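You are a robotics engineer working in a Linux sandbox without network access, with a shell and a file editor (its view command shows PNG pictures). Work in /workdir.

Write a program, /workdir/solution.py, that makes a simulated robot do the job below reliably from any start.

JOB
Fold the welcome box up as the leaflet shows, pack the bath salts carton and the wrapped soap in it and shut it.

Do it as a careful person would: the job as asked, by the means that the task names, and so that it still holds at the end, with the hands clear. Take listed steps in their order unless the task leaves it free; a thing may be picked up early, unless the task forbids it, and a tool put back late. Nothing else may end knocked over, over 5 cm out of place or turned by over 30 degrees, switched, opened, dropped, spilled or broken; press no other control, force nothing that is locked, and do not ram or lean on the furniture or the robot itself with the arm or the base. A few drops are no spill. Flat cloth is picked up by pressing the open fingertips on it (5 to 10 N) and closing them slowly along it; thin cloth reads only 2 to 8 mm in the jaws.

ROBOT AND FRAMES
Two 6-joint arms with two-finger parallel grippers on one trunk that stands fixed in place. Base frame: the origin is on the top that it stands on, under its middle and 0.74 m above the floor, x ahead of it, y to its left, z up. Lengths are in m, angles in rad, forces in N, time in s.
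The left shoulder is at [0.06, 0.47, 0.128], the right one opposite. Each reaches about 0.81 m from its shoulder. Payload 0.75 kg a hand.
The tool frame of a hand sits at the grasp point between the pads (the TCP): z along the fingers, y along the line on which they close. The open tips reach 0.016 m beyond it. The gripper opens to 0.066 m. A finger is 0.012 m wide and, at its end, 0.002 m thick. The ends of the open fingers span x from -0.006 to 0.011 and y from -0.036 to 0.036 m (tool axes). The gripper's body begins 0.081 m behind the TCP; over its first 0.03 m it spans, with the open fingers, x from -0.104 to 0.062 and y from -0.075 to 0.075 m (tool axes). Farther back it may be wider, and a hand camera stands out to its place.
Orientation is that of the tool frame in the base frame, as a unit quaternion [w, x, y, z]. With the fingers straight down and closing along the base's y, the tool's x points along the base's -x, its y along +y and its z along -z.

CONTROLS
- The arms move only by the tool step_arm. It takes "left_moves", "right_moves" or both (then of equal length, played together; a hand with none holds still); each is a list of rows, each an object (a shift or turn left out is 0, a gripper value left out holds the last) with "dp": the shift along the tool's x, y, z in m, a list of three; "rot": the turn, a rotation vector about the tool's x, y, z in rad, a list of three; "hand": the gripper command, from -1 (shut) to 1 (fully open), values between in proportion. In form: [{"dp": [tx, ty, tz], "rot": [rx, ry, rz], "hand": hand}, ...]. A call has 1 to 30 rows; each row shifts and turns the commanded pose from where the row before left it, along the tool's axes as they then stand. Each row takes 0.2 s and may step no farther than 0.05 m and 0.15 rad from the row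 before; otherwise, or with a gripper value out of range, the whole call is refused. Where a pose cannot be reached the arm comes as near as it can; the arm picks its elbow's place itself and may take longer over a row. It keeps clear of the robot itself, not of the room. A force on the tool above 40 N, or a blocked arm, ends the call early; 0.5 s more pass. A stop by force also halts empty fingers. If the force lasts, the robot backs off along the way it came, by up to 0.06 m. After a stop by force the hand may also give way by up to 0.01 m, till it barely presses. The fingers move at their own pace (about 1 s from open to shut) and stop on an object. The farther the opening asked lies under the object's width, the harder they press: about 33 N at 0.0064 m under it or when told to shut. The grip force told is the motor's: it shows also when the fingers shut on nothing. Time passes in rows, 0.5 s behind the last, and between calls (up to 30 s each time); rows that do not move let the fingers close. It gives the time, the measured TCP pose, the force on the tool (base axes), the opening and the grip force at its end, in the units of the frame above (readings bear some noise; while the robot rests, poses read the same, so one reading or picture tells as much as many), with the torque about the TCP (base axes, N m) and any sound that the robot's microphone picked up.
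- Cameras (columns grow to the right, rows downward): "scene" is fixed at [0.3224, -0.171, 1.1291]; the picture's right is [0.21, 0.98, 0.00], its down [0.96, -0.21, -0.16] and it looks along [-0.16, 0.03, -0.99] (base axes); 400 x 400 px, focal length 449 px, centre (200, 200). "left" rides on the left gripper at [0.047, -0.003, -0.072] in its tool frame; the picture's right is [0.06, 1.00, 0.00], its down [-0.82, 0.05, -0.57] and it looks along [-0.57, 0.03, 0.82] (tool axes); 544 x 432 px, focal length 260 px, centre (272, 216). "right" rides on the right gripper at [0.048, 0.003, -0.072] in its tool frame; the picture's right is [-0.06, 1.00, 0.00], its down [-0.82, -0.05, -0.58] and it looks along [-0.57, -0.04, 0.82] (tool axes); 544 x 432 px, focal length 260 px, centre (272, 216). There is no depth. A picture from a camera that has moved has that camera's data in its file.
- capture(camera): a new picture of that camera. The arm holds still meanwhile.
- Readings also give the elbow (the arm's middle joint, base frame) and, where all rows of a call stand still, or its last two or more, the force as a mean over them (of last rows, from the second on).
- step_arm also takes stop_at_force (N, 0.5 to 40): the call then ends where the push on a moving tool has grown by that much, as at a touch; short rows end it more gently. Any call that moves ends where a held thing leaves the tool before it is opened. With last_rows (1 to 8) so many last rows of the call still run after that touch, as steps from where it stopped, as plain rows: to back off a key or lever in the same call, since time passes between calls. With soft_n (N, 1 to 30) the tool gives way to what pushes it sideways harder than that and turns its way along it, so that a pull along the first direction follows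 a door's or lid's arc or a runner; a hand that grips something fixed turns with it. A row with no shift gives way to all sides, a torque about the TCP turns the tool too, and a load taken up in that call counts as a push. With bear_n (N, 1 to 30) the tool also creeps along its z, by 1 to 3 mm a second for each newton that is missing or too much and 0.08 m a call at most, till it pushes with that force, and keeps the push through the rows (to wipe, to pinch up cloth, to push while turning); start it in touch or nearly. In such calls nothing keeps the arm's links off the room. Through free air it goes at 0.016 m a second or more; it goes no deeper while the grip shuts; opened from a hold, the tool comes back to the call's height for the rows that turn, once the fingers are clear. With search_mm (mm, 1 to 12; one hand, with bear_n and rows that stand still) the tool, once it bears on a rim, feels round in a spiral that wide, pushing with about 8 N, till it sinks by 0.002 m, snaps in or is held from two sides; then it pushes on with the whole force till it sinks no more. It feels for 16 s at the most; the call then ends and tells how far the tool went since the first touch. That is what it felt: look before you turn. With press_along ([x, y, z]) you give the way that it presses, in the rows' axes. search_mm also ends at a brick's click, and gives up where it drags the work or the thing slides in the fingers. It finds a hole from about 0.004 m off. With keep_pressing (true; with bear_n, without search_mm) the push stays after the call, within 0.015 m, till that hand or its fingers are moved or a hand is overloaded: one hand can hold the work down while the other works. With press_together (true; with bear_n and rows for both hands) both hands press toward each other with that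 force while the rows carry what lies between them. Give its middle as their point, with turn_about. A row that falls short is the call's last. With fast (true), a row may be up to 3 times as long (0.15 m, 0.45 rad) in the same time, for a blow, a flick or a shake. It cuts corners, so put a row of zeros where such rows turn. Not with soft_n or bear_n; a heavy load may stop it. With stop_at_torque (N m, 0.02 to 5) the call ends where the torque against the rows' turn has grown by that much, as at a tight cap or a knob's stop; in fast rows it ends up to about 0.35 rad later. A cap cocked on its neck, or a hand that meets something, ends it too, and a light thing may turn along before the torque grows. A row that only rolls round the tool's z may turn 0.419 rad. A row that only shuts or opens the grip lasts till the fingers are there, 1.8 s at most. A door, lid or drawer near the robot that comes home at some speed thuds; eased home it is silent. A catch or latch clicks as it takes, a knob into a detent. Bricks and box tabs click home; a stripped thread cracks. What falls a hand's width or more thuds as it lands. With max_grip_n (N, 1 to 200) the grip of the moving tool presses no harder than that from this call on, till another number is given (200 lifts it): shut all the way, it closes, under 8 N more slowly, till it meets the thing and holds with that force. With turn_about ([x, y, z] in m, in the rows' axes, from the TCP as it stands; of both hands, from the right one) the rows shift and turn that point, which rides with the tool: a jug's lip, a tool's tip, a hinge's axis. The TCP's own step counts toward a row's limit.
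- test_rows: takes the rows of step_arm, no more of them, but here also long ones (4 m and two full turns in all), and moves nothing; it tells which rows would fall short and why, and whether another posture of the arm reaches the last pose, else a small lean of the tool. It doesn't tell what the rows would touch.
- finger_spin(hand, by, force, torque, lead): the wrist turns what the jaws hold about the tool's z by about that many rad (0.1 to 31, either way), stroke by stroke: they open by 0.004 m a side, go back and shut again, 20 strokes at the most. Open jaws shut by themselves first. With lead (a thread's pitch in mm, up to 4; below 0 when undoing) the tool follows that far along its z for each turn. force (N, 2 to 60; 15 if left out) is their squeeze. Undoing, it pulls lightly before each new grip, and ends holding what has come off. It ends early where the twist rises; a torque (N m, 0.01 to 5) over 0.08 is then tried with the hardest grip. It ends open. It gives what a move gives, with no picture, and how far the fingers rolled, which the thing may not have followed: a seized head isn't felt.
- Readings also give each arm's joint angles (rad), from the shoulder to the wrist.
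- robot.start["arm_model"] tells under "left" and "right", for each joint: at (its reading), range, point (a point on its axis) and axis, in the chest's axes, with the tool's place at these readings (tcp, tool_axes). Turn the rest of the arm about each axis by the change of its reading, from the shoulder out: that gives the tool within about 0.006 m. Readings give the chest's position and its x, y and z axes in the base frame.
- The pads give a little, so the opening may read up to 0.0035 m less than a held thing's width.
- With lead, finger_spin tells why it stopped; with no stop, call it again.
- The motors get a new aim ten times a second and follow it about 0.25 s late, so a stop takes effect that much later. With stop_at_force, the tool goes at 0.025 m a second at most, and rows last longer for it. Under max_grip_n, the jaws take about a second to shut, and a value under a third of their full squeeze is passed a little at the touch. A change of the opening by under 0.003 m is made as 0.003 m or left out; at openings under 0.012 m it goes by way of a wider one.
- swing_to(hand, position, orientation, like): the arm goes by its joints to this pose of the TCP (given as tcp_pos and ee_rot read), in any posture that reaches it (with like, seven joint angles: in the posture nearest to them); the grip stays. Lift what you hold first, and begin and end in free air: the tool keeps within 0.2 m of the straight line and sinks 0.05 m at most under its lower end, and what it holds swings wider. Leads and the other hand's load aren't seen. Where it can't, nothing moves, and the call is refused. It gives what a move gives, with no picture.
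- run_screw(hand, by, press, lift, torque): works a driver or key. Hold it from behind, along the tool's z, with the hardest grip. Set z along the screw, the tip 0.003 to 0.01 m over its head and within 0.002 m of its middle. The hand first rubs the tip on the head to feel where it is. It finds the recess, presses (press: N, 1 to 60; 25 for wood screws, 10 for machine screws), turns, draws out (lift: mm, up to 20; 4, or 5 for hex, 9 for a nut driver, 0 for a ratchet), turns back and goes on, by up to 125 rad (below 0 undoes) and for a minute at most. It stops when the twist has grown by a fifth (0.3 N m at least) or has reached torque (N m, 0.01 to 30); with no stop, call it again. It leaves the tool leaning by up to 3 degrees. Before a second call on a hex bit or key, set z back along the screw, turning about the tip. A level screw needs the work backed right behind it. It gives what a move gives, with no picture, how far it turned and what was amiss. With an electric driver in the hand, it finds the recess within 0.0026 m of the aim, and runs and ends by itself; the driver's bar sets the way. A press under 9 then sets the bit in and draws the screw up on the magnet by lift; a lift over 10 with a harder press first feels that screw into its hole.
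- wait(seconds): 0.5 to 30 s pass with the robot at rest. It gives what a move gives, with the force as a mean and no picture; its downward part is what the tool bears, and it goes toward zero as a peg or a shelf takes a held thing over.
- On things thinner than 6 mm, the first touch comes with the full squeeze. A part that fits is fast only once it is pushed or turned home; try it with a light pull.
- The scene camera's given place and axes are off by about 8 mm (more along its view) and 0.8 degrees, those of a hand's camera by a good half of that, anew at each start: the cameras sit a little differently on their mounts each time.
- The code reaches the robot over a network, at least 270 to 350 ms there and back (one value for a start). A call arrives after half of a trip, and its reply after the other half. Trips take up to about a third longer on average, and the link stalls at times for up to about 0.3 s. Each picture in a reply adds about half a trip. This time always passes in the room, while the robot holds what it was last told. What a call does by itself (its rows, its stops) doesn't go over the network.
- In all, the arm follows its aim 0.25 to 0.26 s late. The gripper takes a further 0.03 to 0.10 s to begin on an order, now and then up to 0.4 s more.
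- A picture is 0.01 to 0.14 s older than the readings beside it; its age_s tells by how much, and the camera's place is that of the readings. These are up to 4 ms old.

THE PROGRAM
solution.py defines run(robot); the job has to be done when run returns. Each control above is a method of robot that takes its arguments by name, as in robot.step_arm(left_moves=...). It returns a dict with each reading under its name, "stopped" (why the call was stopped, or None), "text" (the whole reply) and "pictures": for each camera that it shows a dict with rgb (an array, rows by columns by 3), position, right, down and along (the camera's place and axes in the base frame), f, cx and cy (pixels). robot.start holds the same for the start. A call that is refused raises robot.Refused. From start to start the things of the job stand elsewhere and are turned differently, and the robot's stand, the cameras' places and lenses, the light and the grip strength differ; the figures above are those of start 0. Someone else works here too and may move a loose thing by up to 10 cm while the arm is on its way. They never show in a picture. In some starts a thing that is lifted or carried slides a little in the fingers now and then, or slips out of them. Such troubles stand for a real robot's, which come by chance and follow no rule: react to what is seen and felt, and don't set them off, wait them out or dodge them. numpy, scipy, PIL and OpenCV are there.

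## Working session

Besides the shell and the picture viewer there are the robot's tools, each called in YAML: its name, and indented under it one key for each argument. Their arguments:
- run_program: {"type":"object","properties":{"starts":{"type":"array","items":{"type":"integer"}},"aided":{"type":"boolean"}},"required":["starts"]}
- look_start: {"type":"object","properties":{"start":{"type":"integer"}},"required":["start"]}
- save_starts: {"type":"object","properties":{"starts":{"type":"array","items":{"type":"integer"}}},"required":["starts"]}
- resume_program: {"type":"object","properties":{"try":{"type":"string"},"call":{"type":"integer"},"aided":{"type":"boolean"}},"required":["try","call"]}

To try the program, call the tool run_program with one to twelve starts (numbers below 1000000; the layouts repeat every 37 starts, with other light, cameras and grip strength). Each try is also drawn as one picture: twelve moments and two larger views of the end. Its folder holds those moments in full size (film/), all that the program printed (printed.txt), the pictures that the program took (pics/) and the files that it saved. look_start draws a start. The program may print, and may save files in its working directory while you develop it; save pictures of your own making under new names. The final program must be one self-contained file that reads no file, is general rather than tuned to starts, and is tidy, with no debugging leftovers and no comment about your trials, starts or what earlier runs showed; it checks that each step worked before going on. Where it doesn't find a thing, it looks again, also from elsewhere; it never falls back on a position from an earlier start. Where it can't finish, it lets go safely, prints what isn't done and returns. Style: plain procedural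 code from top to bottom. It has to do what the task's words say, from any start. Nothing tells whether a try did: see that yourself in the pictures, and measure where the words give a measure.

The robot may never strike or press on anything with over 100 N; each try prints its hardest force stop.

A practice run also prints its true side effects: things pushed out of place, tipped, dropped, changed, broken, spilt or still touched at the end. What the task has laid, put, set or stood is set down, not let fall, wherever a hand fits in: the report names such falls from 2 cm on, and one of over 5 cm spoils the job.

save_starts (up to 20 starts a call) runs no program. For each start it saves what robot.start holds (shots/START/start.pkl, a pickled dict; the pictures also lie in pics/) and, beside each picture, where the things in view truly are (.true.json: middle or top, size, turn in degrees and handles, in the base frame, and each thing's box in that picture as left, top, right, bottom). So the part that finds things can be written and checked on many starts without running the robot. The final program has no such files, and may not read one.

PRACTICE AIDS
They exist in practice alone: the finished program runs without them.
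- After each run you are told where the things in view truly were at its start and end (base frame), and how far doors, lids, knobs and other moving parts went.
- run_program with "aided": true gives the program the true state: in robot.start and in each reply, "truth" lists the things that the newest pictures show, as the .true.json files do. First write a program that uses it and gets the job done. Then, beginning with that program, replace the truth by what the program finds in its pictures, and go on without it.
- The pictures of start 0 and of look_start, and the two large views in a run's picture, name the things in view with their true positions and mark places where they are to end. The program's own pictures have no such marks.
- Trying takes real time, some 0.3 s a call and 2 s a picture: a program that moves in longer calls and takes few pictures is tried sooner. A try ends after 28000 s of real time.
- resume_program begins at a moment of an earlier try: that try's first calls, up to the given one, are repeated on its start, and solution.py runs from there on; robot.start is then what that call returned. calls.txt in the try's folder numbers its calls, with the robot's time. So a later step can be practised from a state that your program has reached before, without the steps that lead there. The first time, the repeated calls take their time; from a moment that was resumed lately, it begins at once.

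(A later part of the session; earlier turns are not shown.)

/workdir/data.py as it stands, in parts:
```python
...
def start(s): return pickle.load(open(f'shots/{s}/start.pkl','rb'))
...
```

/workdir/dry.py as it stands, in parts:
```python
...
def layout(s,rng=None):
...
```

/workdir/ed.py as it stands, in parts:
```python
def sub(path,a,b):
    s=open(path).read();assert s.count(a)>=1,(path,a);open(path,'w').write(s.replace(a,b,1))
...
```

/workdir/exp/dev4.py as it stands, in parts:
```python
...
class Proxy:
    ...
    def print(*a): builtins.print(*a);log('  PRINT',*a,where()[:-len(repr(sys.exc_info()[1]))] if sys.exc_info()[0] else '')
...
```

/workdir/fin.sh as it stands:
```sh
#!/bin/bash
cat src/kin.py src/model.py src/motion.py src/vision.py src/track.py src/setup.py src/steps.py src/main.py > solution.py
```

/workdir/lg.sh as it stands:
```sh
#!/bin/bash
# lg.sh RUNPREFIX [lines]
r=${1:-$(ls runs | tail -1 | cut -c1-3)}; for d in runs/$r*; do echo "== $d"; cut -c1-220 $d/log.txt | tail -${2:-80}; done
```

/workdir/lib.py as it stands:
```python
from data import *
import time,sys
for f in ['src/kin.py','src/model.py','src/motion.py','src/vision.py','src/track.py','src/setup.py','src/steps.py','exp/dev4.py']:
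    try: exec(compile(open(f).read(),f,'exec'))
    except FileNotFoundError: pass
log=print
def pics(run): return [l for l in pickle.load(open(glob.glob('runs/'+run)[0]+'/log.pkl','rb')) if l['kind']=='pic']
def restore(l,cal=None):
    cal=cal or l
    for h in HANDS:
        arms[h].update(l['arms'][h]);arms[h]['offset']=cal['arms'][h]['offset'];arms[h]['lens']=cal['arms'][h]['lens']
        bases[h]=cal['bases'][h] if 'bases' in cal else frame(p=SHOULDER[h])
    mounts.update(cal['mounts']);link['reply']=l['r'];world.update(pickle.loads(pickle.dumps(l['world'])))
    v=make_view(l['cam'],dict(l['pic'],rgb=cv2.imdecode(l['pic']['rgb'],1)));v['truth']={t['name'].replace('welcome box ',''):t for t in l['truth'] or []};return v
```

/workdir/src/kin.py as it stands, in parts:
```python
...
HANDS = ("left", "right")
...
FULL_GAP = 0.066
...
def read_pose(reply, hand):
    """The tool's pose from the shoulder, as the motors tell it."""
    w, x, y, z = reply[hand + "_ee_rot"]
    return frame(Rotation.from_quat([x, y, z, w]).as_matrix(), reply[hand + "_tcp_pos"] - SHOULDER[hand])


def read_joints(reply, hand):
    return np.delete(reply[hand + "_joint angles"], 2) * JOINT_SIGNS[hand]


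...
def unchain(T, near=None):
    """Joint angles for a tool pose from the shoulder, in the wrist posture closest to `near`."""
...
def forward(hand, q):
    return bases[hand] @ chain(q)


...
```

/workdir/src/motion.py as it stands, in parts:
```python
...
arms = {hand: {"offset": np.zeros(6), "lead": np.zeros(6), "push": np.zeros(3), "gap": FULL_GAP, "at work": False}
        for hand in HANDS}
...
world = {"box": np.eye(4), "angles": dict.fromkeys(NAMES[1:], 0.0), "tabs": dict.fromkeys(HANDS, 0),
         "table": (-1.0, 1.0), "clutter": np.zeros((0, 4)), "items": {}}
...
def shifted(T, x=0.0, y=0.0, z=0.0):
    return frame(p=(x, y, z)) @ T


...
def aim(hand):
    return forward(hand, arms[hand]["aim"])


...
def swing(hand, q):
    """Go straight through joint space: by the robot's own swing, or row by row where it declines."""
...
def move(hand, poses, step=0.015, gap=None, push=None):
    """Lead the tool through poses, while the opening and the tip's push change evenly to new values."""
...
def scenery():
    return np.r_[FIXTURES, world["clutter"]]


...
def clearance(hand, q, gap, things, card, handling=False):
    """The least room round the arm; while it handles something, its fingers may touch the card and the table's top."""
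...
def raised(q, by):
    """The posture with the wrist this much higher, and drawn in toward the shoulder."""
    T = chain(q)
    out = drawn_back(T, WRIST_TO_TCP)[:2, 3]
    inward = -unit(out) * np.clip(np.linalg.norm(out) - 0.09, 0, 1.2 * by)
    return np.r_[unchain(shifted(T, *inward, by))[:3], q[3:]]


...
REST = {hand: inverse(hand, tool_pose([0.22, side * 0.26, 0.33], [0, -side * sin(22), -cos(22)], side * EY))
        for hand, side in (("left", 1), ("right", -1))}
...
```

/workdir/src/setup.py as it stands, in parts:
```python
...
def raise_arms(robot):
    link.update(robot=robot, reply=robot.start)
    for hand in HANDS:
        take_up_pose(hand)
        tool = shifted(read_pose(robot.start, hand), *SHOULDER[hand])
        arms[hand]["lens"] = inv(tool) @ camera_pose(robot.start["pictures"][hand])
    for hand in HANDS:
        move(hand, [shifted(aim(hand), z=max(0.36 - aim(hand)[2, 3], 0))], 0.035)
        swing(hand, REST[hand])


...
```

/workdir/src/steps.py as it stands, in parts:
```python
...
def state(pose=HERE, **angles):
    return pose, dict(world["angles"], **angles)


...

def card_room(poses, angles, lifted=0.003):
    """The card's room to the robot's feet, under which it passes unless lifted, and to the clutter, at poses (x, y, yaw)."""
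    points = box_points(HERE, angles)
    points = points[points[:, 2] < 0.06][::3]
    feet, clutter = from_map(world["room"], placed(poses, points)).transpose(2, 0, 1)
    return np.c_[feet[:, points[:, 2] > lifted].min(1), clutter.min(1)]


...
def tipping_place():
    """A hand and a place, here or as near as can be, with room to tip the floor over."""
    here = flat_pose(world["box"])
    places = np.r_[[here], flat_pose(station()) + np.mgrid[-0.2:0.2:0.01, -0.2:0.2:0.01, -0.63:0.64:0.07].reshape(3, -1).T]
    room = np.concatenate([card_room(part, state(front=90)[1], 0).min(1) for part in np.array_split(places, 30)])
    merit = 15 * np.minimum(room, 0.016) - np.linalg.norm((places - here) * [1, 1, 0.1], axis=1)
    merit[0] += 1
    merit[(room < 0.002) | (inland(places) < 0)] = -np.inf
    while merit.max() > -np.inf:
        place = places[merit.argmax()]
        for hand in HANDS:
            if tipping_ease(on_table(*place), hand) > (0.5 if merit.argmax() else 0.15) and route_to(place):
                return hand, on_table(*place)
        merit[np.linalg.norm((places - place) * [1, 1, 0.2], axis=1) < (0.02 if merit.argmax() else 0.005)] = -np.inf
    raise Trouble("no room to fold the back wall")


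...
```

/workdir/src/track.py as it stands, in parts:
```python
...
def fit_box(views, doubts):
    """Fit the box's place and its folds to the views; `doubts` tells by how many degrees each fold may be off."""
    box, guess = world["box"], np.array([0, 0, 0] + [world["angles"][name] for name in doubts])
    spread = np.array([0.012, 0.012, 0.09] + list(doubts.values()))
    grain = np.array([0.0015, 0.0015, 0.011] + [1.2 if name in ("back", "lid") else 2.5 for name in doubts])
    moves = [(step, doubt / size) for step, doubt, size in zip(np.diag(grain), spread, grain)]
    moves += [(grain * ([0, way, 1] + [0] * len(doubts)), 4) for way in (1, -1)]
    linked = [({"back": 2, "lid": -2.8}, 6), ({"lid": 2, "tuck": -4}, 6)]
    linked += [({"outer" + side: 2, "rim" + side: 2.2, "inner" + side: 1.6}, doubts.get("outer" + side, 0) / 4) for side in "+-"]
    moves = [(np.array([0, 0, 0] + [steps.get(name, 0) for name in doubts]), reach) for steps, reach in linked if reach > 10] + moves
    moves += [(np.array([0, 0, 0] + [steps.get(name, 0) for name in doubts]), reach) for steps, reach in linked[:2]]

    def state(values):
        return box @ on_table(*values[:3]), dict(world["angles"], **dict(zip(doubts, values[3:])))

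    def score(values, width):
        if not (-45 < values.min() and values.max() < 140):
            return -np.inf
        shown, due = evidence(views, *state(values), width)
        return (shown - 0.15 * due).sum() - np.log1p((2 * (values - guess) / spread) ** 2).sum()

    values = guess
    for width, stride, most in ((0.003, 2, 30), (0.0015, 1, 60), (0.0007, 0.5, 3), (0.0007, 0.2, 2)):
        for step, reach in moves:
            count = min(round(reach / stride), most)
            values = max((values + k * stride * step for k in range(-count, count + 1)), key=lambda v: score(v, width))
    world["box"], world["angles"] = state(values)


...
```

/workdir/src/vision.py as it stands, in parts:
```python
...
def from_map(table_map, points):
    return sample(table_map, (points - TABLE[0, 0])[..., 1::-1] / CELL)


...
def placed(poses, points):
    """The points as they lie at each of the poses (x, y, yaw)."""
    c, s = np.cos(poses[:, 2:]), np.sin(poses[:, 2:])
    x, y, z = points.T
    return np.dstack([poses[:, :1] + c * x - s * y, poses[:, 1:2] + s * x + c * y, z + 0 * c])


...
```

```bash
cd /workdir && cat src/vision.py; cat d3.py
```

```text
# ---------------------------------------------------------------- pictures

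MIDDLE = (0.15, 0.0)
wood_tones = {}


def camera_pose(picture):
    U, _, V = np.linalg.svd(np.c_[picture["right"], picture["down"], picture["along"]])
    return frame(U @ V, picture["position"])


def nudge(values):
    return frame(rot(values[:3]), values[3:])


def project(view, points):
    local = (points - view["T"][:3, 3]) @ view["T"][:3, :3]
    return np.clip(view["centre"] + view["f"] * local[..., :2] / np.maximum(local[..., 2:], 1e-4), -9000, 9000)


def sample(image, pixels):
    rows = pixels.reshape(-1, pixels.shape[-2], 2).astype(np.float32)
    return cv2.remap(image, rows, None, cv2.INTER_LINEAR).reshape(pixels.shape[:-1] + image.shape[2:])


def blur(image, sigma):
    return cv2.GaussianBlur(image.astype(np.float32), (0, 0), sigma)


def slopes(image):
    return cv2.Sobel(image, cv2.CV_32F, 1, 0) / 8, cv2.Sobel(image, cv2.CV_32F, 0, 1) / 8


def clear_of_robot(view):
    """1 where the picture shows nothing of the robot itself, else 0."""
    hidden = np.zeros(view["rgb"].shape[:2], np.uint8)
    round_parts = [POST * [1, 1, 1, 0.9]]
    for hand in HANDS:
        blocks = hand_blocks(felt_gap(hand))[len(BODY) * (hand == view["camera"]):]
        for corners in apply(true_pose(hand), block_corners(blocks)).reshape(-1, 8, 3):
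            if hand == view["camera"] or apply(inv(view["T"]), corners)[:, 2].min() > 0.01:
                cv2.fillConvexPoly(hidden, cv2.convexHull(project(view, corners).astype(np.int32)), 1)
        if hand != view["camera"]:
            round_parts.append(link_balls(hand, arms[hand]["aim"]))
    for ball in np.concatenate(round_parts):
        depth = apply(inv(view["T"]), ball[:3])[2]
        if depth > 0.08:
            cv2.circle(hidden, project(view, ball[:3]).astype(int).tolist(), int(view["f"] * ball[3] / depth), 1, -1)
    return 1 - cv2.dilate(hidden, np.ones((5, 5))).astype(np.float32)


def lens_pose(view):
    camera = view["camera"]
    if camera in HANDS:
        return forward(camera, view["joints"] + arms[camera]["offset"]) @ arms[camera]["lens"] @ mounts[camera]
    return view["given"] @ mounts[camera]


def make_view(camera, picture):
    view = {"camera": camera, "rgb": picture["rgb"], "f": picture["f"], "given": camera_pose(picture),
            "centre": np.array([picture["cx"], picture["cy"]]) - 0.5}
    if camera in HANDS:
        view["joints"] = unchain(shifted(view["given"], *-SHOULDER[camera]) @ inv(arms[camera]["lens"]), arms[camera]["aim"])
    view["T"] = lens_pose(view)
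    view["clear"] = clear_of_robot(view)
    return view


def take_view(camera):
    return make_view(camera, link["robot"].capture(camera=camera)["pictures"][camera])


def take_views():
    return [take_view(camera) for camera in mounts]


def plane(centre, half, cell):
    """A square grid of points at table height."""
    steps = np.arange(-half, half, cell)
    return np.dstack(np.meshgrid(centre[0] + steps, centre[1] + steps, 0.0, indexing="ij"))


CELL = 0.005
TABLE = plane(MIDDLE, 0.75, CELL)


def from_map(table_map, points):
    return sample(table_map, (points - TABLE[0, 0])[..., 1::-1] / CELL)


def inland(points):
    """How far from the table's free edge."""
    return (points[..., 0] - world["edge"]) * np.cos(world["facing"])


def colours(view):
    """Which pixels show what, judged by their tint and brightness against the wooden top."""
    if "colours" not in view:
        r, g, b = np.log(blur(view["rgb"], 0.7) + 2).transpose(2, 0, 1)
        tone = np.dstack([r - g, g - b, g])
        if view["camera"] not in wood_tones:
            pixels = project(view, plane(MIDDLE, 0.45, 0.008))
            seen = sample(tone, pixels)[sample(view["clear"], pixels) > 0.99]
            wood_tones[view["camera"]] = np.median(seen[seen[:, 0] > np.percentile(seen[:, 0], 95) - 0.12], 0)
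        red, yellow, light = (tone - wood_tones[view["camera"]]).transpose(2, 0, 1)
        masks = {"anything": 1,
                 "wood": (red - 0.45 * yellow > -0.05) & (abs(yellow) < 0.25),
                 "card": (abs(red + 0.21) < 0.1) & (abs(yellow + 0.22) < 0.16) & (light > 0.45),
                 "paper": (red < -0.12) & (yellow < 0) & (light > 0.5),
                 SALTS: (red - 0.45 * yellow > -0.06) & (yellow < -0.42) & (light > -1.2),
                 SOAP: (yellow - 2 * red > 0.7) & (red < -0.2) & (light > -1.5)}
        view["colours"] = {name: mask * view["clear"] for name, mask in masks.items()}
    return view["colours"]


def share(views, colour, points):
    """How much of the views that see each point show this colour there."""
    pixels = [project(view, points) for view in views]
    seen = sum(sample(view["clear"], at) for view, at in zip(views, pixels))
    return sum(sample(colours(view)[colour], at) for view, at in zip(views, pixels)) / np.maximum(seen, 1)


def on_table(x, y, yaw):
    return frame(rz(yaw), (x, y, 0))


def yaw_of(T):
    return np.arctan2(T[1, 0], T[0, 0])


def flat_pose(T):
    return np.array([*T[:2, 3], yaw_of(T)])


def placed(poses, points):
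    """The points as they lie at each of the poses (x, y, yaw)."""
    c, s = np.cos(poses[:, 2:]), np.sin(poses[:, 2:])
    x, y, z = points.T
    return np.dstack([poses[:, :1] + c * x - s * y, poses[:, 1:2] + s * x + c * y, z + 0 * c])


def search(score, centre, half, step, rounds):
    """The best of a grid of values round a centre, and of ever finer grids round that."""
    best, half, step = np.array([centre, half, step], float)
    for _ in range(rounds):
        axes = [c + s * np.arange(-round(h / s), round(h / s) + 1) for c, h, s in zip(best, half, step)]
        grid = np.stack(np.meshgrid(*axes), -1).reshape(-1, len(best))
        scores = np.concatenate([score(part) for part in np.array_split(grid, len(grid) // 1000 + 1)])
        best, half, step = grid[scores.argmax()], np.minimum(half, step), step / 2
    return best, scores.max()


# ---------------------------------------------------------------- finding things on the table

def on_blank(points):
    return np.any([inside(panel["outline"], points) for panel in PANELS.values()], 0)


OUTWARD = np.cross(EDGES["along"], EZ)
FREE_EDGE = ~EDGES["creased"] & ~np.any([inside(panel["outline"], EDGES["place"] + 0.003 * OUTWARD) & (EDGES["panel"] != k)
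                                         for k, panel in enumerate(PANELS.values())], 0)


def find_blank(views, centre, half):
    """Where the flat blank's shape best covers card and leaves out wood."""
    border = (EDGES["place"] + 0.014 * OUTWARD)[::8]
    border = border[~on_blank(border)]
    within = (EDGES["place"] - 0.014 * OUTWARD)[FREE_EDGE][::7]
    card = blur(share(views, "card", TABLE) - share(views, "wood", TABLE), 1.5)
    weights = np.r_[np.full(len(within), 0.5 / len(within)), np.full(len(border), -0.5 / len(border))]

    def score(poses):
        return from_map(card, placed(poses, np.r_[within, border])) @ weights

    pose, fit = search(score, centre, half, (0.016, 0.016, 0.1), 4)
    return on_table(*pose), fit


def leaflet_points(across, up):
    """Points on the face of the standing leaflet, from the middle of its foot."""
    return np.array([(0.1 * v, 0.21 * u, 0.28 * v) for u in across for v in up])


def find_leaflet(views, facing):
    face = leaflet_points(np.linspace(-0.95, 0.95, 11), (0.025, 0.25, 0.5, 0.75, 0.97))
    within, beside = (np.r_[leaflet_points((-size, size), np.linspace(0.05, 0.95, 7)), leaflet_points(np.linspace(-0.9, 0.9, 9), [size])]
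                      for size in (0.96, 1.05))
    before = leaflet_points(np.linspace(-1, 1, 13), [0]) - 0.012 * EX
    signs = ((face, "paper", 1), (face, "wood", -1), (within, "paper", 0.5), (within, "wood", -0.5),
             (beside, "paper", -0.7), (before, "wood", 0.5))

    def score(poses):
        return sum(weight * share(views, colour, placed(poses, points)).mean(1) for points, colour, weight in signs)

    pose, _ = search(score, (MIDDLE[0] + 0.33 * np.cos(facing), 0, facing), (0.2, 0.42, 0.35), (0.02, 0.03, 0.117), 4)
    return on_table(*pose)


def find_table_edge(views, facing):
    """The x of the table's free edge."""
    band = np.array([(x, y, 0) for x in (0.002, 0.006, 0.012, 0.02) for y in np.arange(-0.35, 0.36, 0.01)])

    def score(poses):
        return (share(views, "wood", placed(poses, band)) - share(views, "wood", placed(poses, -band))).mean(1)

    pose, fit = search(score, (MIDDLE[0] - 0.3 * np.cos(facing), 0, facing), (0.25, 0, 0), (0.004, 1, 1), 3)
    if fit < 0.1:
        raise Trouble("the table's edge is not in sight")
    return pose[0]


def item_map(view, colour):
    """For each pixel: whether it shows this colour or the ground, and whether neither robot nor raised card hides it."""
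    clear, masks = view["clear"].copy(), colours(view)
    for name, F in panel_frames(world["angles"]).items():
        corners = apply(world["box"] @ F, np.pad(PANELS[name]["outline"], ((0, 0), (0, 1))))
        if corners[:, 2].max() > 0.02:
            cv2.fillPoly(clear, [project(view, np.maximum(corners, (-np.inf, -np.inf, 0.02))).astype(np.int32)], 0)
    return np.dstack([(masks[colour] - np.maximum(masks["wood"], masks["card"])) * clear, clear])


def find_block(views, colour, size, near, reach, barred=None):
    """The pose of a block of this colour and size within reach of a pose, and how well it fits, up to 1."""
    rim = np.array([(u, v) for u in np.linspace(-1, 1, 5) for v in np.linspace(-1, 1, 4) if 1 in (abs(u), abs(v))])
    rings = np.array([(*spot, z) for offset in (-0.007, -0.002, 0.002, 0.007) for z in (-size[2] / 2, size[2] / 2)
                      for spot in rim * (size[:2] / 2 + offset)])
    maps = [item_map(view, colour) for view in views]

    def score(poses):
        points = apply(near, placed(poses, rings))
        sums = sum(sample(image, project(view, points)) for view, image in zip(views, maps))
        shown = (sums[..., 0] / np.maximum(sums[..., 1], 1)).reshape(len(poses), 4, 2, -1)
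        inner, outer = shown[:, :2].mean((1, 2, 3)), shown[:, 2:].min(2).mean((1, 2))
        allowed = barred is None or np.linalg.norm(points.mean(1) - barred, axis=1) > 0.05
        return np.minimum(inner, (inner - outer) / 2) * allowed

    pose, fit = search(score, (0, 0, 0), (reach, reach, 1.4), (0.014, 0.014, 0.47), 5)
    return near @ on_table(*pose), fit


# ---------------------------------------------------------------- calibrating on the flat blank

def twist(T):
    return np.r_[rotvec(T[:3, :3]), T[:3, 3]]


def normals_in(view, points, along):
    pixels = project(view, points)
    run = project(view, points + 1e-4 * along) - pixels
    return pixels, run[..., ::-1] * [-1, 1] / (np.linalg.norm(run, axis=-1, keepdims=True) + 1e-12)


def fit_outline(view, box):
    """The camera's pose over the flat blank, from its outline, and a weight that tells how sure it is."""
    rgb = blur(view["rgb"], 0.8)
    grey = rgb[..., 1:].mean(2)
    bright, slope = np.percentile(grey, 97), np.dstack(slopes(grey))
    robot = (rgb[..., 0] < 0.5 * bright) & (rgb[..., 0] < 1.3 * rgb[..., 2] + 4)
    robot = cv2.dilate(cv2.morphologyEx(robot.astype(np.uint8), cv2.MORPH_OPEN, np.ones((7, 7))), np.ones((9, 9)))
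    usable = np.pad(1 - robot[3:-3, 3:-3], 3).astype(np.float32)
    points, along = EDGES["place"][FREE_EDGE] + EZ * CARD / 2, EDGES["along"][FREE_EDGE]
    first = inv(box) @ view["T"]
    view = dict(view, T=first)
    stay = np.diag([0.06 ** -2] * 3 + [0.02 ** -2] * 3)
    for reach in (14, 14, 10, 7, 5, 3, 3, 2, 2)[4 * (view["camera"] == "scene"):]:
        pixels, normal = normals_in(view, points, along)
        steps, rows = np.arange(-reach, reach + 0.1, 0.5), np.arange(len(points))
        across = pixels[:, None] + normal[:, None] * steps[:, None]
        drop, free = -(sample(slope, across) * normal[:, None]).sum(2), sample(usable, across)
        peak = (drop * free * np.exp(-0.5 * (steps / reach) ** 2)).argmax(1).clip(1, len(steps) - 2)
        for _ in range(2):
            peak = (peak - 1 + drop[rows[:, None], peak[:, None] + [-1, 0, 1]].argmax(1)).clip(1, len(steps) - 2)
        a, b, c = (drop[rows, peak + k] for k in (-1, 0, 1))
        good = (b > 0.025 * bright) & (free[rows, peak] > 0.99) & (b >= np.maximum(a, c))
        miss = (steps[peak] + 0.25 * (a - c) / np.minimum(a - 2 * b + c, -1e-6))[good]
        local, normal = apply(inv(view["T"]), points[good]), normal[good]
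        pull = view["f"] / local[:, 2:] * np.c_[normal, -(normal * local[:, :2]).sum(1) / local[:, 2]]
        J, change = np.c_[np.cross(pull, local), -pull], np.zeros(6)
        for _ in range(4):
            weighted = J.T / (2 + 2 * ((miss - J @ change) / (0.3 * reach)) ** 2) ** 2
            change = np.linalg.solve(weighted @ J + stay, weighted @ miss + stay @ twist(inv(view["T"]) @ first))
        view["T"] = view["T"] @ nudge(change)
    doubt = np.linalg.inv(weighted @ J + np.eye(6)) + np.diag([0.001 ** 2] * 3 + [0.00025 ** 2] * 3)
    return view["T"], np.linalg.cholesky(np.linalg.inv(doubt)).T * ((abs(miss - J @ change) < 0.7).sum() > 70)


def set_calibration(values):
    """Take on the joints' offsets, the arms' mounts and the cameras' mounts, six values each."""
    for hand, offset, base in zip(HANDS, values, values[2:]):
        arms[hand].update(offset=offset, aim=arms[hand]["aim"] - arms[hand]["offset"] + offset)
        bases[hand] = frame(p=SHOULDER[hand]) @ nudge(base)
    mounts.update(zip(list(mounts), map(nudge, values[4:])))


def calibrate(views, fits):
    """Find the calibration and the blank's place that best explain the views; gives each view's misfit."""
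    box = world["box"]
    spread = np.ravel([[0.04] * 6] * 2 + [[0.005, 0.005, 0.001, 0.004, 0.004, 0.001]] * 2 + [[0.008] * 3 + [0.005] * 3] * 2
                      + [[0.015] * 3 + [0.012] * 3, [0.05] * 6])

    def misfits(values):
        values = values.reshape(-1, 6)
        set_calibration(values)
        world["box"] = box @ on_table(*values[7, :3])
        for view in views:
            view["T"] = lens_pose(view)
        return np.array([weight @ twist(inv(world["box"] @ T) @ view["T"]) for view, (T, weight) in zip(views, fits)])

    values, trust = 0 * spread, np.ones((len(views), 1))
    for scale in (300, 100, 30, 10, 5, 5, 5):
        miss = misfits(values)
        J = np.array([((misfits(values + 1e-6 * step) - miss) * trust).ravel() / 1e-6 for step in np.eye(len(values))])
        values = values - np.linalg.solve(J @ J.T + np.diag(spread ** -2), J @ (miss * trust).ravel() + values / spread ** 2)
        sizes = np.linalg.norm(misfits(values), axis=1)
        trust = 1 / np.hypot(1, sizes[:, None] / scale)
    return np.where([weight.any() for _, weight in fits], sizes, np.inf)


def viewpoints(hand, count):
    """Postures, as unlike as can be, from which the hand's camera sees the blank."""
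    random, found = np.random.default_rng(1), []
    things, card = surroundings(hand), box_points(world["box"], world["angles"])[::5]
    for _ in range(500):
        target = apply(world["box"], random.uniform((-0.09, -0.03, 0), (0.09, 0.12, 0)))
        z = unit([*random.uniform(-1.2, 1.2, 2), -1])
        T = tool_pose(target - z * random.uniform(0.13, 0.3), z, random.normal(size=3)) @ frame(ry(0.15))
        found += [Q[0] for Q, room in joint_paths(hand, [T])
                  if room > 0.1 and abs(Q[0, [0, 3]]).max() < 1.7 and clearance(hand, Q[0], FULL_GAP, things, card) > 0.058]
    if len(found) < count:
        raise Trouble("no room to look at the blank")
    chosen = [min(found, key=lambda q: abs(q - REST[hand]).sum())]
    while len(chosen) < count:
        scale = np.array([2, 2, 2, 1, 1.5, 0.6])
        chosen.append(found[cdist(found * scale, chosen * scale).min(1).argmax()])
    return chosen[:1] + sorted(chosen[1:], key=lambda q: q[5])
__name__='x';exec(open('dry.py').read())
def at_step(run,k):
    S=[l for l in pickle.load(open(glob.glob('runs/'+run+'*')[0]+'/log.pkl','rb')) if l['kind']=='step'][k]
    layout(0);world.clear();world.update(S['world'])
    for h in HANDS: arms[h].update(aim=S['arms'][h]['aim'],sent=chain(S['arms'][h]['aim']))
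    link['reply']=link['robot'].reply();return Counter(S['tries'])
exec(sys.argv[1])
```

```bash
cd /workdir && ./lg.sh 067_start70 30; cat dry.py | head -80; python3 d3.py "
t=at_step('067_start70',-1)
p=flat_pose(world['box']);print(p, world['angles'])
print(card_room(p[None],state(front=90)[1],0))
pts=box_points(world['box'],state(front=90)[1])
d=cdist(pts[:,:2],FEET[:,:2])-FEET[:,3]
print(d.min(0), pts[d[:,3].argmin()], bases['right'])
"
```

```text
== runs/067_start70
107   look 0.49 (33,-166,-113) err(0,0,-0) F=0/0
107 #2 front wall up t=158 cpu=16 p32
132   look 0.50 (33,-166,-113) err(0,0,-0) F=0/0
132 #3 front wall up t=199 cpu=21 p37
164   look 0.46 (9,-216,-112) err(-0,-0,-1) F=-0/0
164 #4 front wall up t=246 cpu=24 p42
191   look 0.44 (-4,-238,-111) err(-0,-0,-1) F=1 be+=-6/0 w+=-4/0
191 #5 front wall up t=289 cpu=28 p47
213   look 0.43 (-3,-237,-111) err(-1,1,-0) F=54/55 w+=2 r+=4/-0
213 #6 back wall up t=334 cpu=31 p52
229   look 0.52 (80,-201,-102) err(-0,2,0) F=52/53 B=-2 r+=-8/-0 i+=-6/-0
229 #7 back wall up t=364 cpu=37 p57
249   FORCE right [-28.7, -3.2, -7.2]
250   ! ['stopped in row 1 (right hand): the held thing left the tool; the commanded pose is now the']
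250   PRINT back wall up: stopped in row 1 (right hand): the held thing left the tool; the commanded pose is now the measured one do_job fold_back push_down move 
273 Traceback (most recent call last):
  File "solution.py", line 1958, in run
    raise_arms(robot);get_ready();main(Counter())
                                  ~~~~^^^^^^^^^^^
  File "solution.py", line 1962, in main
    def main(tries): do_job(tries)
                     ~~~~~~^^^^^^^
  File "solution.py", line 1878, in do_job
    views = look(changed)
  File "solution.py", line 1934, in look
    v=_look(worked,*a,**k);report(v,worked);return v
  File "solution.py", line 1171, in look
    raise Trouble("the box is not in sight")
<run_path>.Trouble: the box is not in sight

exec(open('lib.py').read())
import traceback
class Refused(Exception): pass
class Fake:
    Refused=Refused
    def __init__(s): s.t=0
    def reply(s):
        r={'stopped':None,'text':''}
        for h in HANDS:
            q=arms[h]['aim'];T=forward(h,q);x,y,z,w=Rotation.from_matrix(T[:3,:3]).as_quat()
            m=min((q-JOINT_RANGE[:,0]).min(),(JOINT_RANGE[:,1]-q).min())
            if m<0: OUT.append('LIMIT%s'%h[0])
            r.update({h+'_tcp_pos':T[:3,3],h+'_ee_rot':[w,x,y,z],h+'_joint angles':np.insert(q*JOINT_SIGNS[h],2,0),h+'_contact_force':-arms[h]['push'],h+'_finger_gap':max(arms[h]['gap'],0.0015),h+'_grasp_force':15})
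        return r
    def step_arm(s,**k):
        s.t+=0.9+0.2*len(list(k.values())[0]);r=s.reply()
        if any(arms[h]['gap']==0.0045 for h in HANDS): r['text']='click'
        return r
    def swing_to(s,**k): s.t+=2.5;return s.reply()
    def wait(s,seconds): s.t+=seconds;return s.reply()
def layout(s,rng=None):
    T=truth(s);b=T['welcome box'];A=b['yaw']<0
    for h in HANDS: arms[h].update({'aim':REST[h].copy(),'sent':chain(REST[h]),'gap':FULL_GAP,'at work':False,'push':np.zeros(3)});arms[h].pop('holds',None)
    world.clear();world.update(angles=dict.fromkeys(NAMES[1:],0.),tabs=dict.fromkeys(HANDS,0),items={},box=on_table(*b['centre'][:2],np.radians(b['yaw'])),facing=0. if A else np.pi)
    world['edge']=EDGE[s];world['table']=sorted([world['edge'],world['edge']+2*np.cos(world['facing'])])
    l=T.get('leaflet',{'centre':[-0.18,0.1],'yaw':90});L=on_table(*l['centre'][:2],np.radians(l['yaw']+90))@frame(p=(-0.094,0,0))
    face = leaflet_points(np.linspace(-1, 1, 21), np.linspace(0, 1, 12));back = leaflet_points((-1, 1), np.linspace(0, 2, 12)) * [1, 1, 0]
    sh=[t for k,t in T.items() if 'sham' in k];c=sh[0]['centre'] if sh else ((0.42,0.28) if A else (-0.12,-0.33))
    world['clutter']=np.r_[balls(apply(L,np.r_[face,back]),0.008),[(*c[:2],0.008,0.022),(*c[:2],0.043,0.022)]]
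    for n in ITEMS: world['items'][n]=frame(rz(np.radians(T[n]['yaw'])),[*T[n]['centre'][:2],ITEMS[n][2]/2])
    map_room();link['robot']=Fake();link['reply']=link['robot'].reply()
try: EDGE=pickle.load(open('edges.pkl','rb'))
except FileNotFoundError:
    EDGE={}
    for s in range(37):
        st=start(s);link['reply']=st;wood_tones.clear()
        for h in HANDS: take_up_pose(h)
        try: EDGE[s]=find_table_edge([make_view('scene',st['pictures']['scene'])],0. if truth(s)['welcome box']['yaw']<0 else np.pi)
        except Trouble: EDGE[s]=None
    pickle.dump(EDGE,open('edges.pkl','wb'));print(EDGE)
OUT=[]
take_view=lambda c:None;agreement=lambda *a:1;fit_box=lambda *a:None;find_block=lambda v,c,s,near,*a:(near,1)
_ap=approach
def approach(hand,options,states,gap,*a,**k):
    e=plan(hand,options,states,gap,*a,**k)[0]
    if e<-0.2: OUT.append('%s%.2f'%(hand[0],e))
    if e==-np.inf: D['fail']=(hand,options,states,gap,snapshot())
    return _ap(hand,options,states,gap,*a,**k)
def why(hand,options,states,gap,box=None,things=None):
    box=world['box'] if box is None else box;things=surroundings(hand) if things is None else things;R=[]
    for i,(cost,poses,lab) in enumerate(options):
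        for Q,room in joint_paths(hand,box@np.array(poses)):
            if room<-0.3: continue
            far=np.array([[9,9,9.]]);c=np.array([(clearance(hand,q,gap,things,far,True),clearance(hand,q,gap,balls(far),box_points(box@states[min(k,len(states)-1)][0],states[min(k,len(states)-1)][1]),True)) for k,q in enumerate(Q)])
            R.append((min(room/0.2,c.min()/0.015),'opt %d room %.2f things %.0f@%d card %.0f@%d'%(i,room,c[:,0].min()*1e3,c[:,0].argmin(),c[:,1].min()*1e3,c[:,1].argmin()),Q.min(0).round(1),Q.max(0).round(1)))
    for r in sorted(R,key=lambda r:-r[0])[:4]: print('   ',*r[1:])
SN={'raise_front':'RF','fold_back':'FB','carry':'C','square_front':'SF','fold_front_ear':'fe','fold_back_ear':'be','fold_side':'S','pack':'P','fold_wing':'w','fold_tuck':'T','squeeze_wing':'q','shut_lid':'L'}
def go(s,stop=None,verbose=False,prep=None):
    layout(s);OUT.clear();tries=Counter();t=time.time()
    if prep: prep()
    try:
        while step:=next_step(tries):
            name,folds,action,*a=step;tries[name]+=1;n=SN.get(action.__name__,action.__name__)
            if n==stop: break
            OUT.append(n);B=world['box'];I=dict(world['items'])
            if tries[name]>7: raise Trouble('loop')
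            action(*a)
            for h in HANDS: let_go(h)
            if B is not world['box']: OUT[-1]+='(%.0f,%.0f,%.0f)'%(*world['box'][:2,3]*100,np.degrees(yaw_of(world['box'])))
            for k in I:
                if I[k] is not world['items'][k] and n!='P': OUT[-1]+='[%s %.0f,%.0f]'%(k[0],*world['items'][k][:2,3]*100)
            look(folds)
    except Trouble as e:
        OUT.append('FAIL '+' '.join(f.name for f in traceback.extract_tb(sys.exc_info()[2])[1:])+': '+str(e))
        if verbose and 'fail' in D: why(*D.pop('fail')[:4])
    print(s,' '.join(OUT),'| %.0fs cpu %.0f'%(link['robot'].t,time.time()-t),flush=True)
if __name__=='__main__':
    for s in sys.argv[2:]: go(int(s),sys.argv[1],True)
[ 0.08  -0.201 -1.788] {'front': 52.0, 'back': -1.6, 'lid': 2.9199999999999995, 'tuck': -0.8500000000000001, 'front ear+': -1.25, 'back ear+': 0.5, 'wing+': 0.5, 'outer+': -3.0, 'rim+': -8.0, 'inner+': -6.0, 'front ear-': 1.0, 'back ear-': 2.25, 'wing-': 2.0, 'outer-': 0.5, 'rim-': -1.0, 'inner-': 2.0}
[[0.017 0.047]]
[ 0.358  0.419  0.435 -0.039  0.032  0.061] [ 0.076 -0.406 -0.019] [[ 1.     0.     0.     0.06 ]
 [ 0.     1.     0.    -0.47 ]
 [ 0.     0.     1.     0.128]
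 [ 0.     0.     0.     1.   ]]
```

```bash
cd /workdir && ./lg.sh 067_start67 22; python3 d3.py "
t=at_step('067_start67',-1)
world['angles']={k:(v if k=='front' else 0.) for k,v in world['angles'].items()}
p=flat_pose(world['box']);print(p, station()[:2,3], world['edge'])
print(card_room(p[None],state(front=90)[1],0),card_room(p[None],state(front=50)[1],0))
for h in HANDS: print(h,tipping_ease(world['box'],h))
h,g=tipping_place();p=flat_pose(g);print(h,p,card_room(p[None],state(front=90)[1],0),card_room(p[None],state(front=50)[1],0))
"
```

```text
== runs/067_start67
107 #2 front wall up t=155 cpu=16 p32
129   look 0.51 (-51,-193,-122) err(0,0,1) F=0/0 fe-=5/0
129 #3 front wall up t=186 cpu=19 p37
162   look 0.47 (-55,-211,-122) err(-0,0,-0) F=0/0 fe-=5/0
162 #4 front wall up t=234 cpu=23 p42
178   look 0.47 (-54,-211,-121) err(0,2,1) F=54/55 fe-=-0/0
178 #5 back wall up t=265 cpu=26 p47
194   look 0.53 (55,-170,-122) err(0,3,1) F=52/54 B=-2/-0 o+=-4/1 r+=6/0 r-=2/-0
194 #6 back wall up t=294 cpu=32 p52
210   look 0.53 (53,-180,-118) err(0,2,-0) F=50/52 B=-1/-0 o+=-4/1 r+=7/0 fe-=6/5
210 #7 back wall up t=324 cpu=35 p57
226   look 0.54 (53,-180,-118) err(1,1,1) F=48/50 B=-0/-0 r+=3/0
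226 #8 back wall up t=352 cpu=39 p62
242   look 0.54 (53,-181,-118) err(-0,2,-0) F=46/48 B=-1/-0 o+=-4/1 r+=7/0 i-=4/-0
242 #9 back wall up t=381 cpu=42 p67
258   look 0.53 (54,-181,-118) err(-1,2,0) F=45/46 B=-1/-0 o+=-4/1 r+=7/0 i-=4/-0
258 #10 back wall up t=410 cpu=46 p72
274   look 0.54 (55,-182,-118) err(-0,1,0) F=45/46 B=-1/-0 r+=6/0 i-=4/-0
274 #11 back wall up t=438 cpu=49 p77
290   look 0.54 (54,-183,-117) err(-0,2,1) F=45/46 B=-1/0 r+=5/0 i-=4/-0
290 #12 back wall up t=468 cpu=53 p82
290 stopped
[ 0.054 -0.183 -2.049] [0.177 0.   ] -0.131
[[0.002 0.01 ]] [[-0.004  0.01 ]]
left -inf
right 0.07739056203716858
right [ 0.047 -0.17  -1.991] [[0.003 0.008]] [[-0.024  0.008]]
```

```bash
cd /workdir && cat ed.py && cat > t_raise.py <<'E'
__name__='x';exec(open('dry.py').read())
for s in range(37):
    layout(s);st=start(s);out=[]
    for h in HANDS:
        q=unchain(read_pose(st,h),read_joints(st,h));T=forward(h,q)
        q1=raised(q,0.12)
        c=[min(clearance(h,p,FULL_GAP,scenery(),np.array([[9,9,9.]])) for p in np.linspace(a,b,25)) for a,b in ((q,q1),(q1,REST[h]),(q,REST[h]))]
        out.append('%s q4=%.2f z1=%.2f c=%s'%(T[:3,3].round(2),q[4],forward(h,q1)[2,3],np.round(c,3)))
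    print(s,*out)
print(REST)
E
python3 t_raise.py
```

```text
def sub(path,a,b):
    s=open(path).read();assert s.count(a)>=1,(path,a);open(path,'w').write(s.replace(a,b,1))
def cut(path,a,b,new):
    s=open(path).read();i=s.index(a);j=s.index(b,i+1) if b else len(s);open(path,'w').write(s[:i]+new+s[j:])
0 [0.4  0.47 0.26] q4=1.69 z1=0.40 c=[0.06 0.06 0.06] [ 0.35 -0.49  0.27] q4=1.70 z1=0.41 c=[0.06 0.06 0.06]
1 [0.35 0.02 0.2 ] q4=2.06 z1=0.32 c=[0.042 0.06  0.042] [ 0.3  -0.19  0.3 ] q4=1.85 z1=0.44 c=[0.06 0.06 0.06]
2 [0.4  0.47 0.28] q4=1.76 z1=0.42 c=[0.06 0.06 0.06] [ 0.35 -0.43  0.29] q4=1.77 z1=0.43 c=[0.06 0.06 0.06]
3 [0.29 0.01 0.2 ] q4=1.81 z1=0.32 c=[0.06 0.06 0.06] [ 0.32 -0.33  0.32] q4=1.89 z1=0.47 c=[0.06 0.06 0.06]
4 [0.35 0.07 0.2 ] q4=1.73 z1=0.33 c=[0.06 0.06 0.06] [ 0.32 -0.15  0.21] q4=1.56 z1=0.34 c=[0.06 0.06 0.06]
5 [0.4  0.47 0.26] q4=1.69 z1=0.40 c=[0.06 0.06 0.06] [ 0.31 -0.4   0.27] q4=1.70 z1=0.41 c=[0.06 0.06 0.06]
6 [0.33 0.12 0.2 ] q4=1.61 z1=0.33 c=[0.06 0.06 0.06] [ 0.38 -0.16  0.2 ] q4=1.62 z1=0.33 c=[0.014 0.06  0.014]
7 [0.35 0.07 0.2 ] q4=1.74 z1=0.33 c=[0.06 0.06 0.06] [ 0.33 -0.25  0.27] q4=1.72 z1=0.41 c=[0.06 0.06 0.06]
8 [0.4  0.47 0.28] q4=1.77 z1=0.42 c=[0.06 0.06 0.06] [ 0.3  -0.45  0.29] q4=1.79 z1=0.44 c=[0.06 0.06 0.06]
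9 [0.35 0.03 0.2 ] q4=1.93 z1=0.32 c=[0.06 0.06 0.06] [ 0.32 -0.26  0.3 ] q4=1.82 z1=0.44 c=[0.06 0.06 0.06]
10 [0.35 0.05 0.23] q4=1.91 z1=0.35 c=[0.06 0.06 0.06] [ 0.29 -0.2   0.31] q4=1.87 z1=0.45 c=[0.06 0.06 0.06]
11 [0.35 0.04 0.2 ] q4=1.83 z1=0.32 c=[0.054 0.06  0.054] [ 0.31 -0.28  0.29] q4=1.79 z1=0.43 c=[0.06 0.06 0.06]
12 [0.4  0.47 0.26] q4=1.67 z1=0.39 c=[0.06 0.06 0.06] [ 0.29 -0.39  0.26] q4=1.70 z1=0.41 c=[0.06 0.06 0.06]
13 [ 0.29 -0.01  0.21] q4=1.97 z1=0.33 c=[0.06 0.06 0.06] [ 0.33 -0.39  0.26] q4=1.65 z1=0.40 c=[0.06 0.06 0.06]
14 [0.35 0.05 0.2 ] q4=1.82 z1=0.32 c=[0.014 0.06  0.014] [ 0.39 -0.3   0.24] q4=1.64 z1=0.38 c=[0.06 0.06 0.06]
15 [0.29 0.01 0.2 ] q4=1.80 z1=0.32 c=[0.06 0.06 0.06] [ 0.3  -0.29  0.33] q4=1.90 z1=0.47 c=[0.06 0.06 0.06]
16 [0.35 0.06 0.23] q4=1.86 z1=0.35 c=[0.06 0.06 0.06] [ 0.31 -0.28  0.32] q4=1.90 z1=0.47 c=[0.06 0.06 0.06]
17 [0.34 0.11 0.25] q4=1.81 z1=0.38 c=[0.06 0.06 0.06] [ 0.39 -0.23  0.21] q4=1.56 z1=0.34 c=[0.06 0.06 0.06]
18 [0.4  0.47 0.2 ] q4=1.49 z1=0.34 c=[0.06 0.06 0.06] [ 0.35 -0.36  0.31] q4=1.84 z1=0.45 c=[0.06 0.06 0.06]
19 [0.32 0.14 0.28] q4=1.84 z1=0.41 c=[0.06 0.06 0.06] [ 0.34 -0.1   0.2 ] q4=1.65 z1=0.33 c=[0.06 0.06 0.06]
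20 [0.35 0.05 0.2 ] q4=1.79 z1=0.32 c=[0.011 0.06  0.011] [ 0.29 -0.3   0.33] q4=1.91 z1=0.47 c=[0.06 0.06 0.06]
21 [0.35 0.06 0.2 ] q4=1.75 z1=0.33 c=[0.06 0.06 0.06] [ 0.31 -0.17  0.26] q4=1.71 z1=0.39 c=[0.06 0.06 0.06]
22 [0.4  0.47 0.27] q4=1.73 z1=0.41 c=[0.06 0.06 0.06] [ 0.28 -0.36  0.28] q4=1.74 z1=0.42 c=[0.06 0.06 0.06]
23 [0.29 0.01 0.2 ] q4=1.80 z1=0.32 c=[0.06 0.06 0.06] [ 0.35 -0.34  0.3 ] q4=1.82 z1=0.44 c=[0.06 0.06 0.06]
24 [0.35 0.03 0.2 ] q4=1.93 z1=0.32 c=[0.059 0.06  0.059] [ 0.28 -0.22  0.3 ] q4=1.82 z1=0.44 c=[0.06 0.06 0.06]
25 [ 0.29 -0.01  0.21] q4=1.89 z1=0.33 c=[0.06 0.06 0.06] [ 0.35 -0.39  0.29] q4=1.78 z1=0.43 c=[0.06 0.06 0.06]
26 [0.34 0.08 0.2 ] q4=1.69 z1=0.33 c=[0.06 0.06 0.06] [ 0.36 -0.21  0.21] q4=1.54 z1=0.34 c=[0.06 0.06 0.06]
27 [0.4  0.58 0.2 ] q4=1.50 z1=0.33 c=[0.06 0.06 0.06] [ 0.27 -0.37  0.26] q4=1.68 z1=0.41 c=[0.06 0.06 0.06]
28 [0.4  0.47 0.27] q4=1.71 z1=0.41 c=[0.06 0.06 0.06] [ 0.29 -0.39  0.27] q4=1.73 z1=0.42 c=[0.06 0.06 0.06]
29 [0.35 0.07 0.2 ] q4=1.75 z1=0.33 c=[0.009 0.06  0.009] [ 0.28 -0.22  0.32] q4=1.87 z1=0.45 c=[0.06 0.06 0.06]
30 [0.4  0.47 0.2 ] q4=1.49 z1=0.34 c=[0.06 0.06 0.06] [ 0.31 -0.34  0.3 ] q4=1.80 z1=0.44 c=[0.06 0.06 0.06]
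31 [0.4  0.47 0.2 ] q4=1.49 z1=0.34 c=[0.06 0.06 0.06] [ 0.36 -0.39  0.3 ] q4=1.82 z1=0.44 c=[0.06 0.06 0.06]
32 [0.29 0.   0.2 ] q4=1.86 z1=0.32 c=[0.06 0.06 0.06] [ 0.35 -0.43  0.25] q4=1.65 z1=0.40 c=[0.06 0.06 0.06]
33 [0.29 0.01 0.2 ] q4=1.83 z1=0.32 c=[0.06 0.06 0.06] [ 0.31 -0.28  0.3 ] q4=1.82 z1=0.44 c=[0.06 0.06 0.06]
34 [0.35 0.03 0.2 ] q4=1.90 z1=0.32 c=[0.06 0.06 0.06] [ 0.27 -0.23  0.31] q4=1.85 z1=0.45 c=[0.06 0.06 0.06]
35 [0.34 0.1  0.2 ] q4=1.65 z1=0.33 c=[0.06 0.06 0.06] [ 0.37 -0.2   0.21] q4=1.56 z1=0.34 c=[0.019 0.06  0.019]
36 [0.29 0.   0.2 ] q4=1.84 z1=0.32 c=[0.06 0.06 0.06] [ 0.31 -0.28  0.32] q4=1.88 z1=0.46 c=[0.06 0.06 0.06]
{'left': array([-0.688, -0.439,  1.648, -0.295,  1.677,  0.814]), 'right': array([ 0.688, -0.439,  1.648,  0.295,  1.677, -0.814])}
```

```bash
cd /workdir && python3 - <<'E'
from ed import *
sub('src/setup.py','''        move(hand, [shifted(aim(hand), z=max(0.36 - aim(hand)[2, 3], 0))], 0.035)
''','''        swing(hand, raised(arms[hand]["aim"], 0.12))
''')
sub('src/steps.py','''    points = points[points[:, 2] < 0.06][::3]
    feet, clutter = from_map(world["room"], placed(poses, points)).transpose(2, 0, 1)
    return np.c_[feet[:, points[:, 2] > lifted].min(1), clutter.min(1)]
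''','''    points = points[points[:, 2] < 0.06][::3]
    feet, clutter = from_map(world["room"], placed(poses, points)).transpose(2, 0, 1)
    return np.c_[feet[:, (points[:, 2] > 0.003) | all_lifted].min(1), clutter.min(1)]
''')
sub('src/steps.py','def card_room(poses, angles, lifted=0.003):','def card_room(poses, angles, all_lifted=False):')
sub('src/steps.py','card_room(part, state(front=90)[1], 0)','card_room(part, state(front=90)[1], True)')
sub('src/track.py','''    world["box"], world["angles"] = state(values)
''','''    values[3:][(guess[3:] == 0) & (abs(values[3:]) < 10)] = 0
    world["box"], world["angles"] = state(values)
''')
E
python3 d3.py "
for r in ('067_start44','067_start46','067_start50'):
    t=at_step(r,-2);name=SALTS
    start=world['items'][name];print(flat_pose(start),flat_pose(world['box']),{k:round(v) for k,v in world['angles'].items() if k in('back','lid','tuck','wing+','wing-')},{k:flat_pose(v) for k,v in world['items'].items()})
    x,y=SEATS[name];at=x
    goal=world['box'] @ frame(ry(-np.sign(at) * 0.08) @ rz(np.pi / 2), (at, y, CARD + ITEMS[name][2] / 2 + 0.002))
    for end in (goal, goal @ frame(rz(np.pi))):
        way=lines([shifted(start,z=OVER_WALL),shifted(end,z=OVER_WALL)],0.025)
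        for things in (scenery(), item_balls(name), balls(box_points(world['box'], world['angles']))):
            print([round(1000*block_distance(p,item_block(name),things)) for p in way])
"
```

```text
[ 0.222 -0.312  0.587] [0.262 0.003 1.622] {'back': 88, 'lid': -8, 'tuck': 0, 'wing+': 3, 'wing-': 2} {'wrapped soap': array([-0.011, -0.228, -0.617]), 'bath salts carton': array([ 0.222, -0.312,  0.587])}
[60, 60, 60, 60, 60, 60, 60, 60, 60, 60, 60, 60, 60, 60, 60, 60, 60, 60, 60, 60, 60, 60, 60, 60, 60, 60, 60, 60]
[60, 60, 60, 60, 60, 60, 60, 60, 60, 60, 60, 60, 60, 60, 60, 60, 60, 60, 60, 60, 60, 60, 60, 60, 60, 60, 60, 60]
[60, 60, 60, 60, 60, 60, 60, 60, 57, 48, 39, 31, 23, 16, 10, 4, -1, -3, -1, 0, -1, 2, 1, 2, 6, 9, 12, 15]
[60, 60, 60, 60, 60, 60, 60, 60, 60, 60, 60, 60, 60]
[60, 60, 60, 60, 60, 60, 60, 60, 60, 60, 60, 60, 60]
[60, 60, 60, 60, 60, 50, 29, 8, -5, 1, 5, 10, 15]
[ 0.23  -0.312  0.   ] [0.26  0.004 1.701] {'back': 88, 'lid': -10, 'tuck': 3, 'wing+': 5, 'wing-': 2} {'wrapped soap': array([-0.007, -0.193,  0.176]), 'bath salts carton': array([ 0.23 , -0.312,  0.   ])}
[60, 60, 60, 60, 60, 60, 60, 60, 60, 60, 60, 60, 60, 60, 60, 60, 60, 60, 60, 60, 60, 60, 60, 60, 60, 60, 60, 60, 60, 60, 60, 60]
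[60, 60, 60, 60, 60, 60, 60, 60, 60, 60, 60, 60, 60, 60, 60, 60, 60, 60, 60, 60, 60, 60, 60, 60, 60, 60, 60, 60, 60, 60, 60, 60]
[60, 60, 60, 60, 60, 60, 60, 60, 60, 56, 49, 44, 37, 29, 20, 11, 7, 11, 13, 13, 11, 7, 1, -4, -1, 1, 1, 4, 6, 9, 12, 16]
[60, 60, 60, 60, 60, 60, 60, 60, 60, 60, 60, 60, 60]
[60, 60, 60, 60, 60, 60, 60, 60, 60, 60, 60, 60, 60]
[60, 60, 60, 60, 60, 41, 19, 1, -6, -1, 5, 10, 16]
[ 0.217 -0.322 -0.529] [0.265 0.001 1.604] {'back': 88, 'lid': -3, 'tuck': 1, 'wing+': 4, 'wing-': 3} {'bath salts carton': array([ 0.217, -0.322, -0.529]), 'wrapped soap': array([-0.015, -0.239, -0.529])}
[60, 60, 60, 60, 60, 60, 60, 60, 60, 60, 60, 60, 60, 60, 60, 60, 60, 60, 60, 60, 60, 60, 60, 60, 60, 60, 60]
[60, 60, 60, 60, 60, 60, 60, 60, 60, 60, 60, 60, 60, 60, 60, 60, 60, 60, 60, 60, 60, 60, 60, 60, 60, 60, 60]
[60, 60, 60, 60, 60, 60, 60, 60, 60, 55, 43, 30, 21, 18, 20, 19, 15, 10, 3, -3, -1, -1, 1, 4, 7, 10, 14]
[60, 60, 60, 60, 60, 60, 60, 60, 60, 60, 60, 60, 60]
[60, 60, 60, 60, 60, 60, 60, 60, 60, 60, 60, 60, 60]
[60, 60, 60, 60, 60, 39, 18, -1, -3, -3, 3, 9, 14]
```

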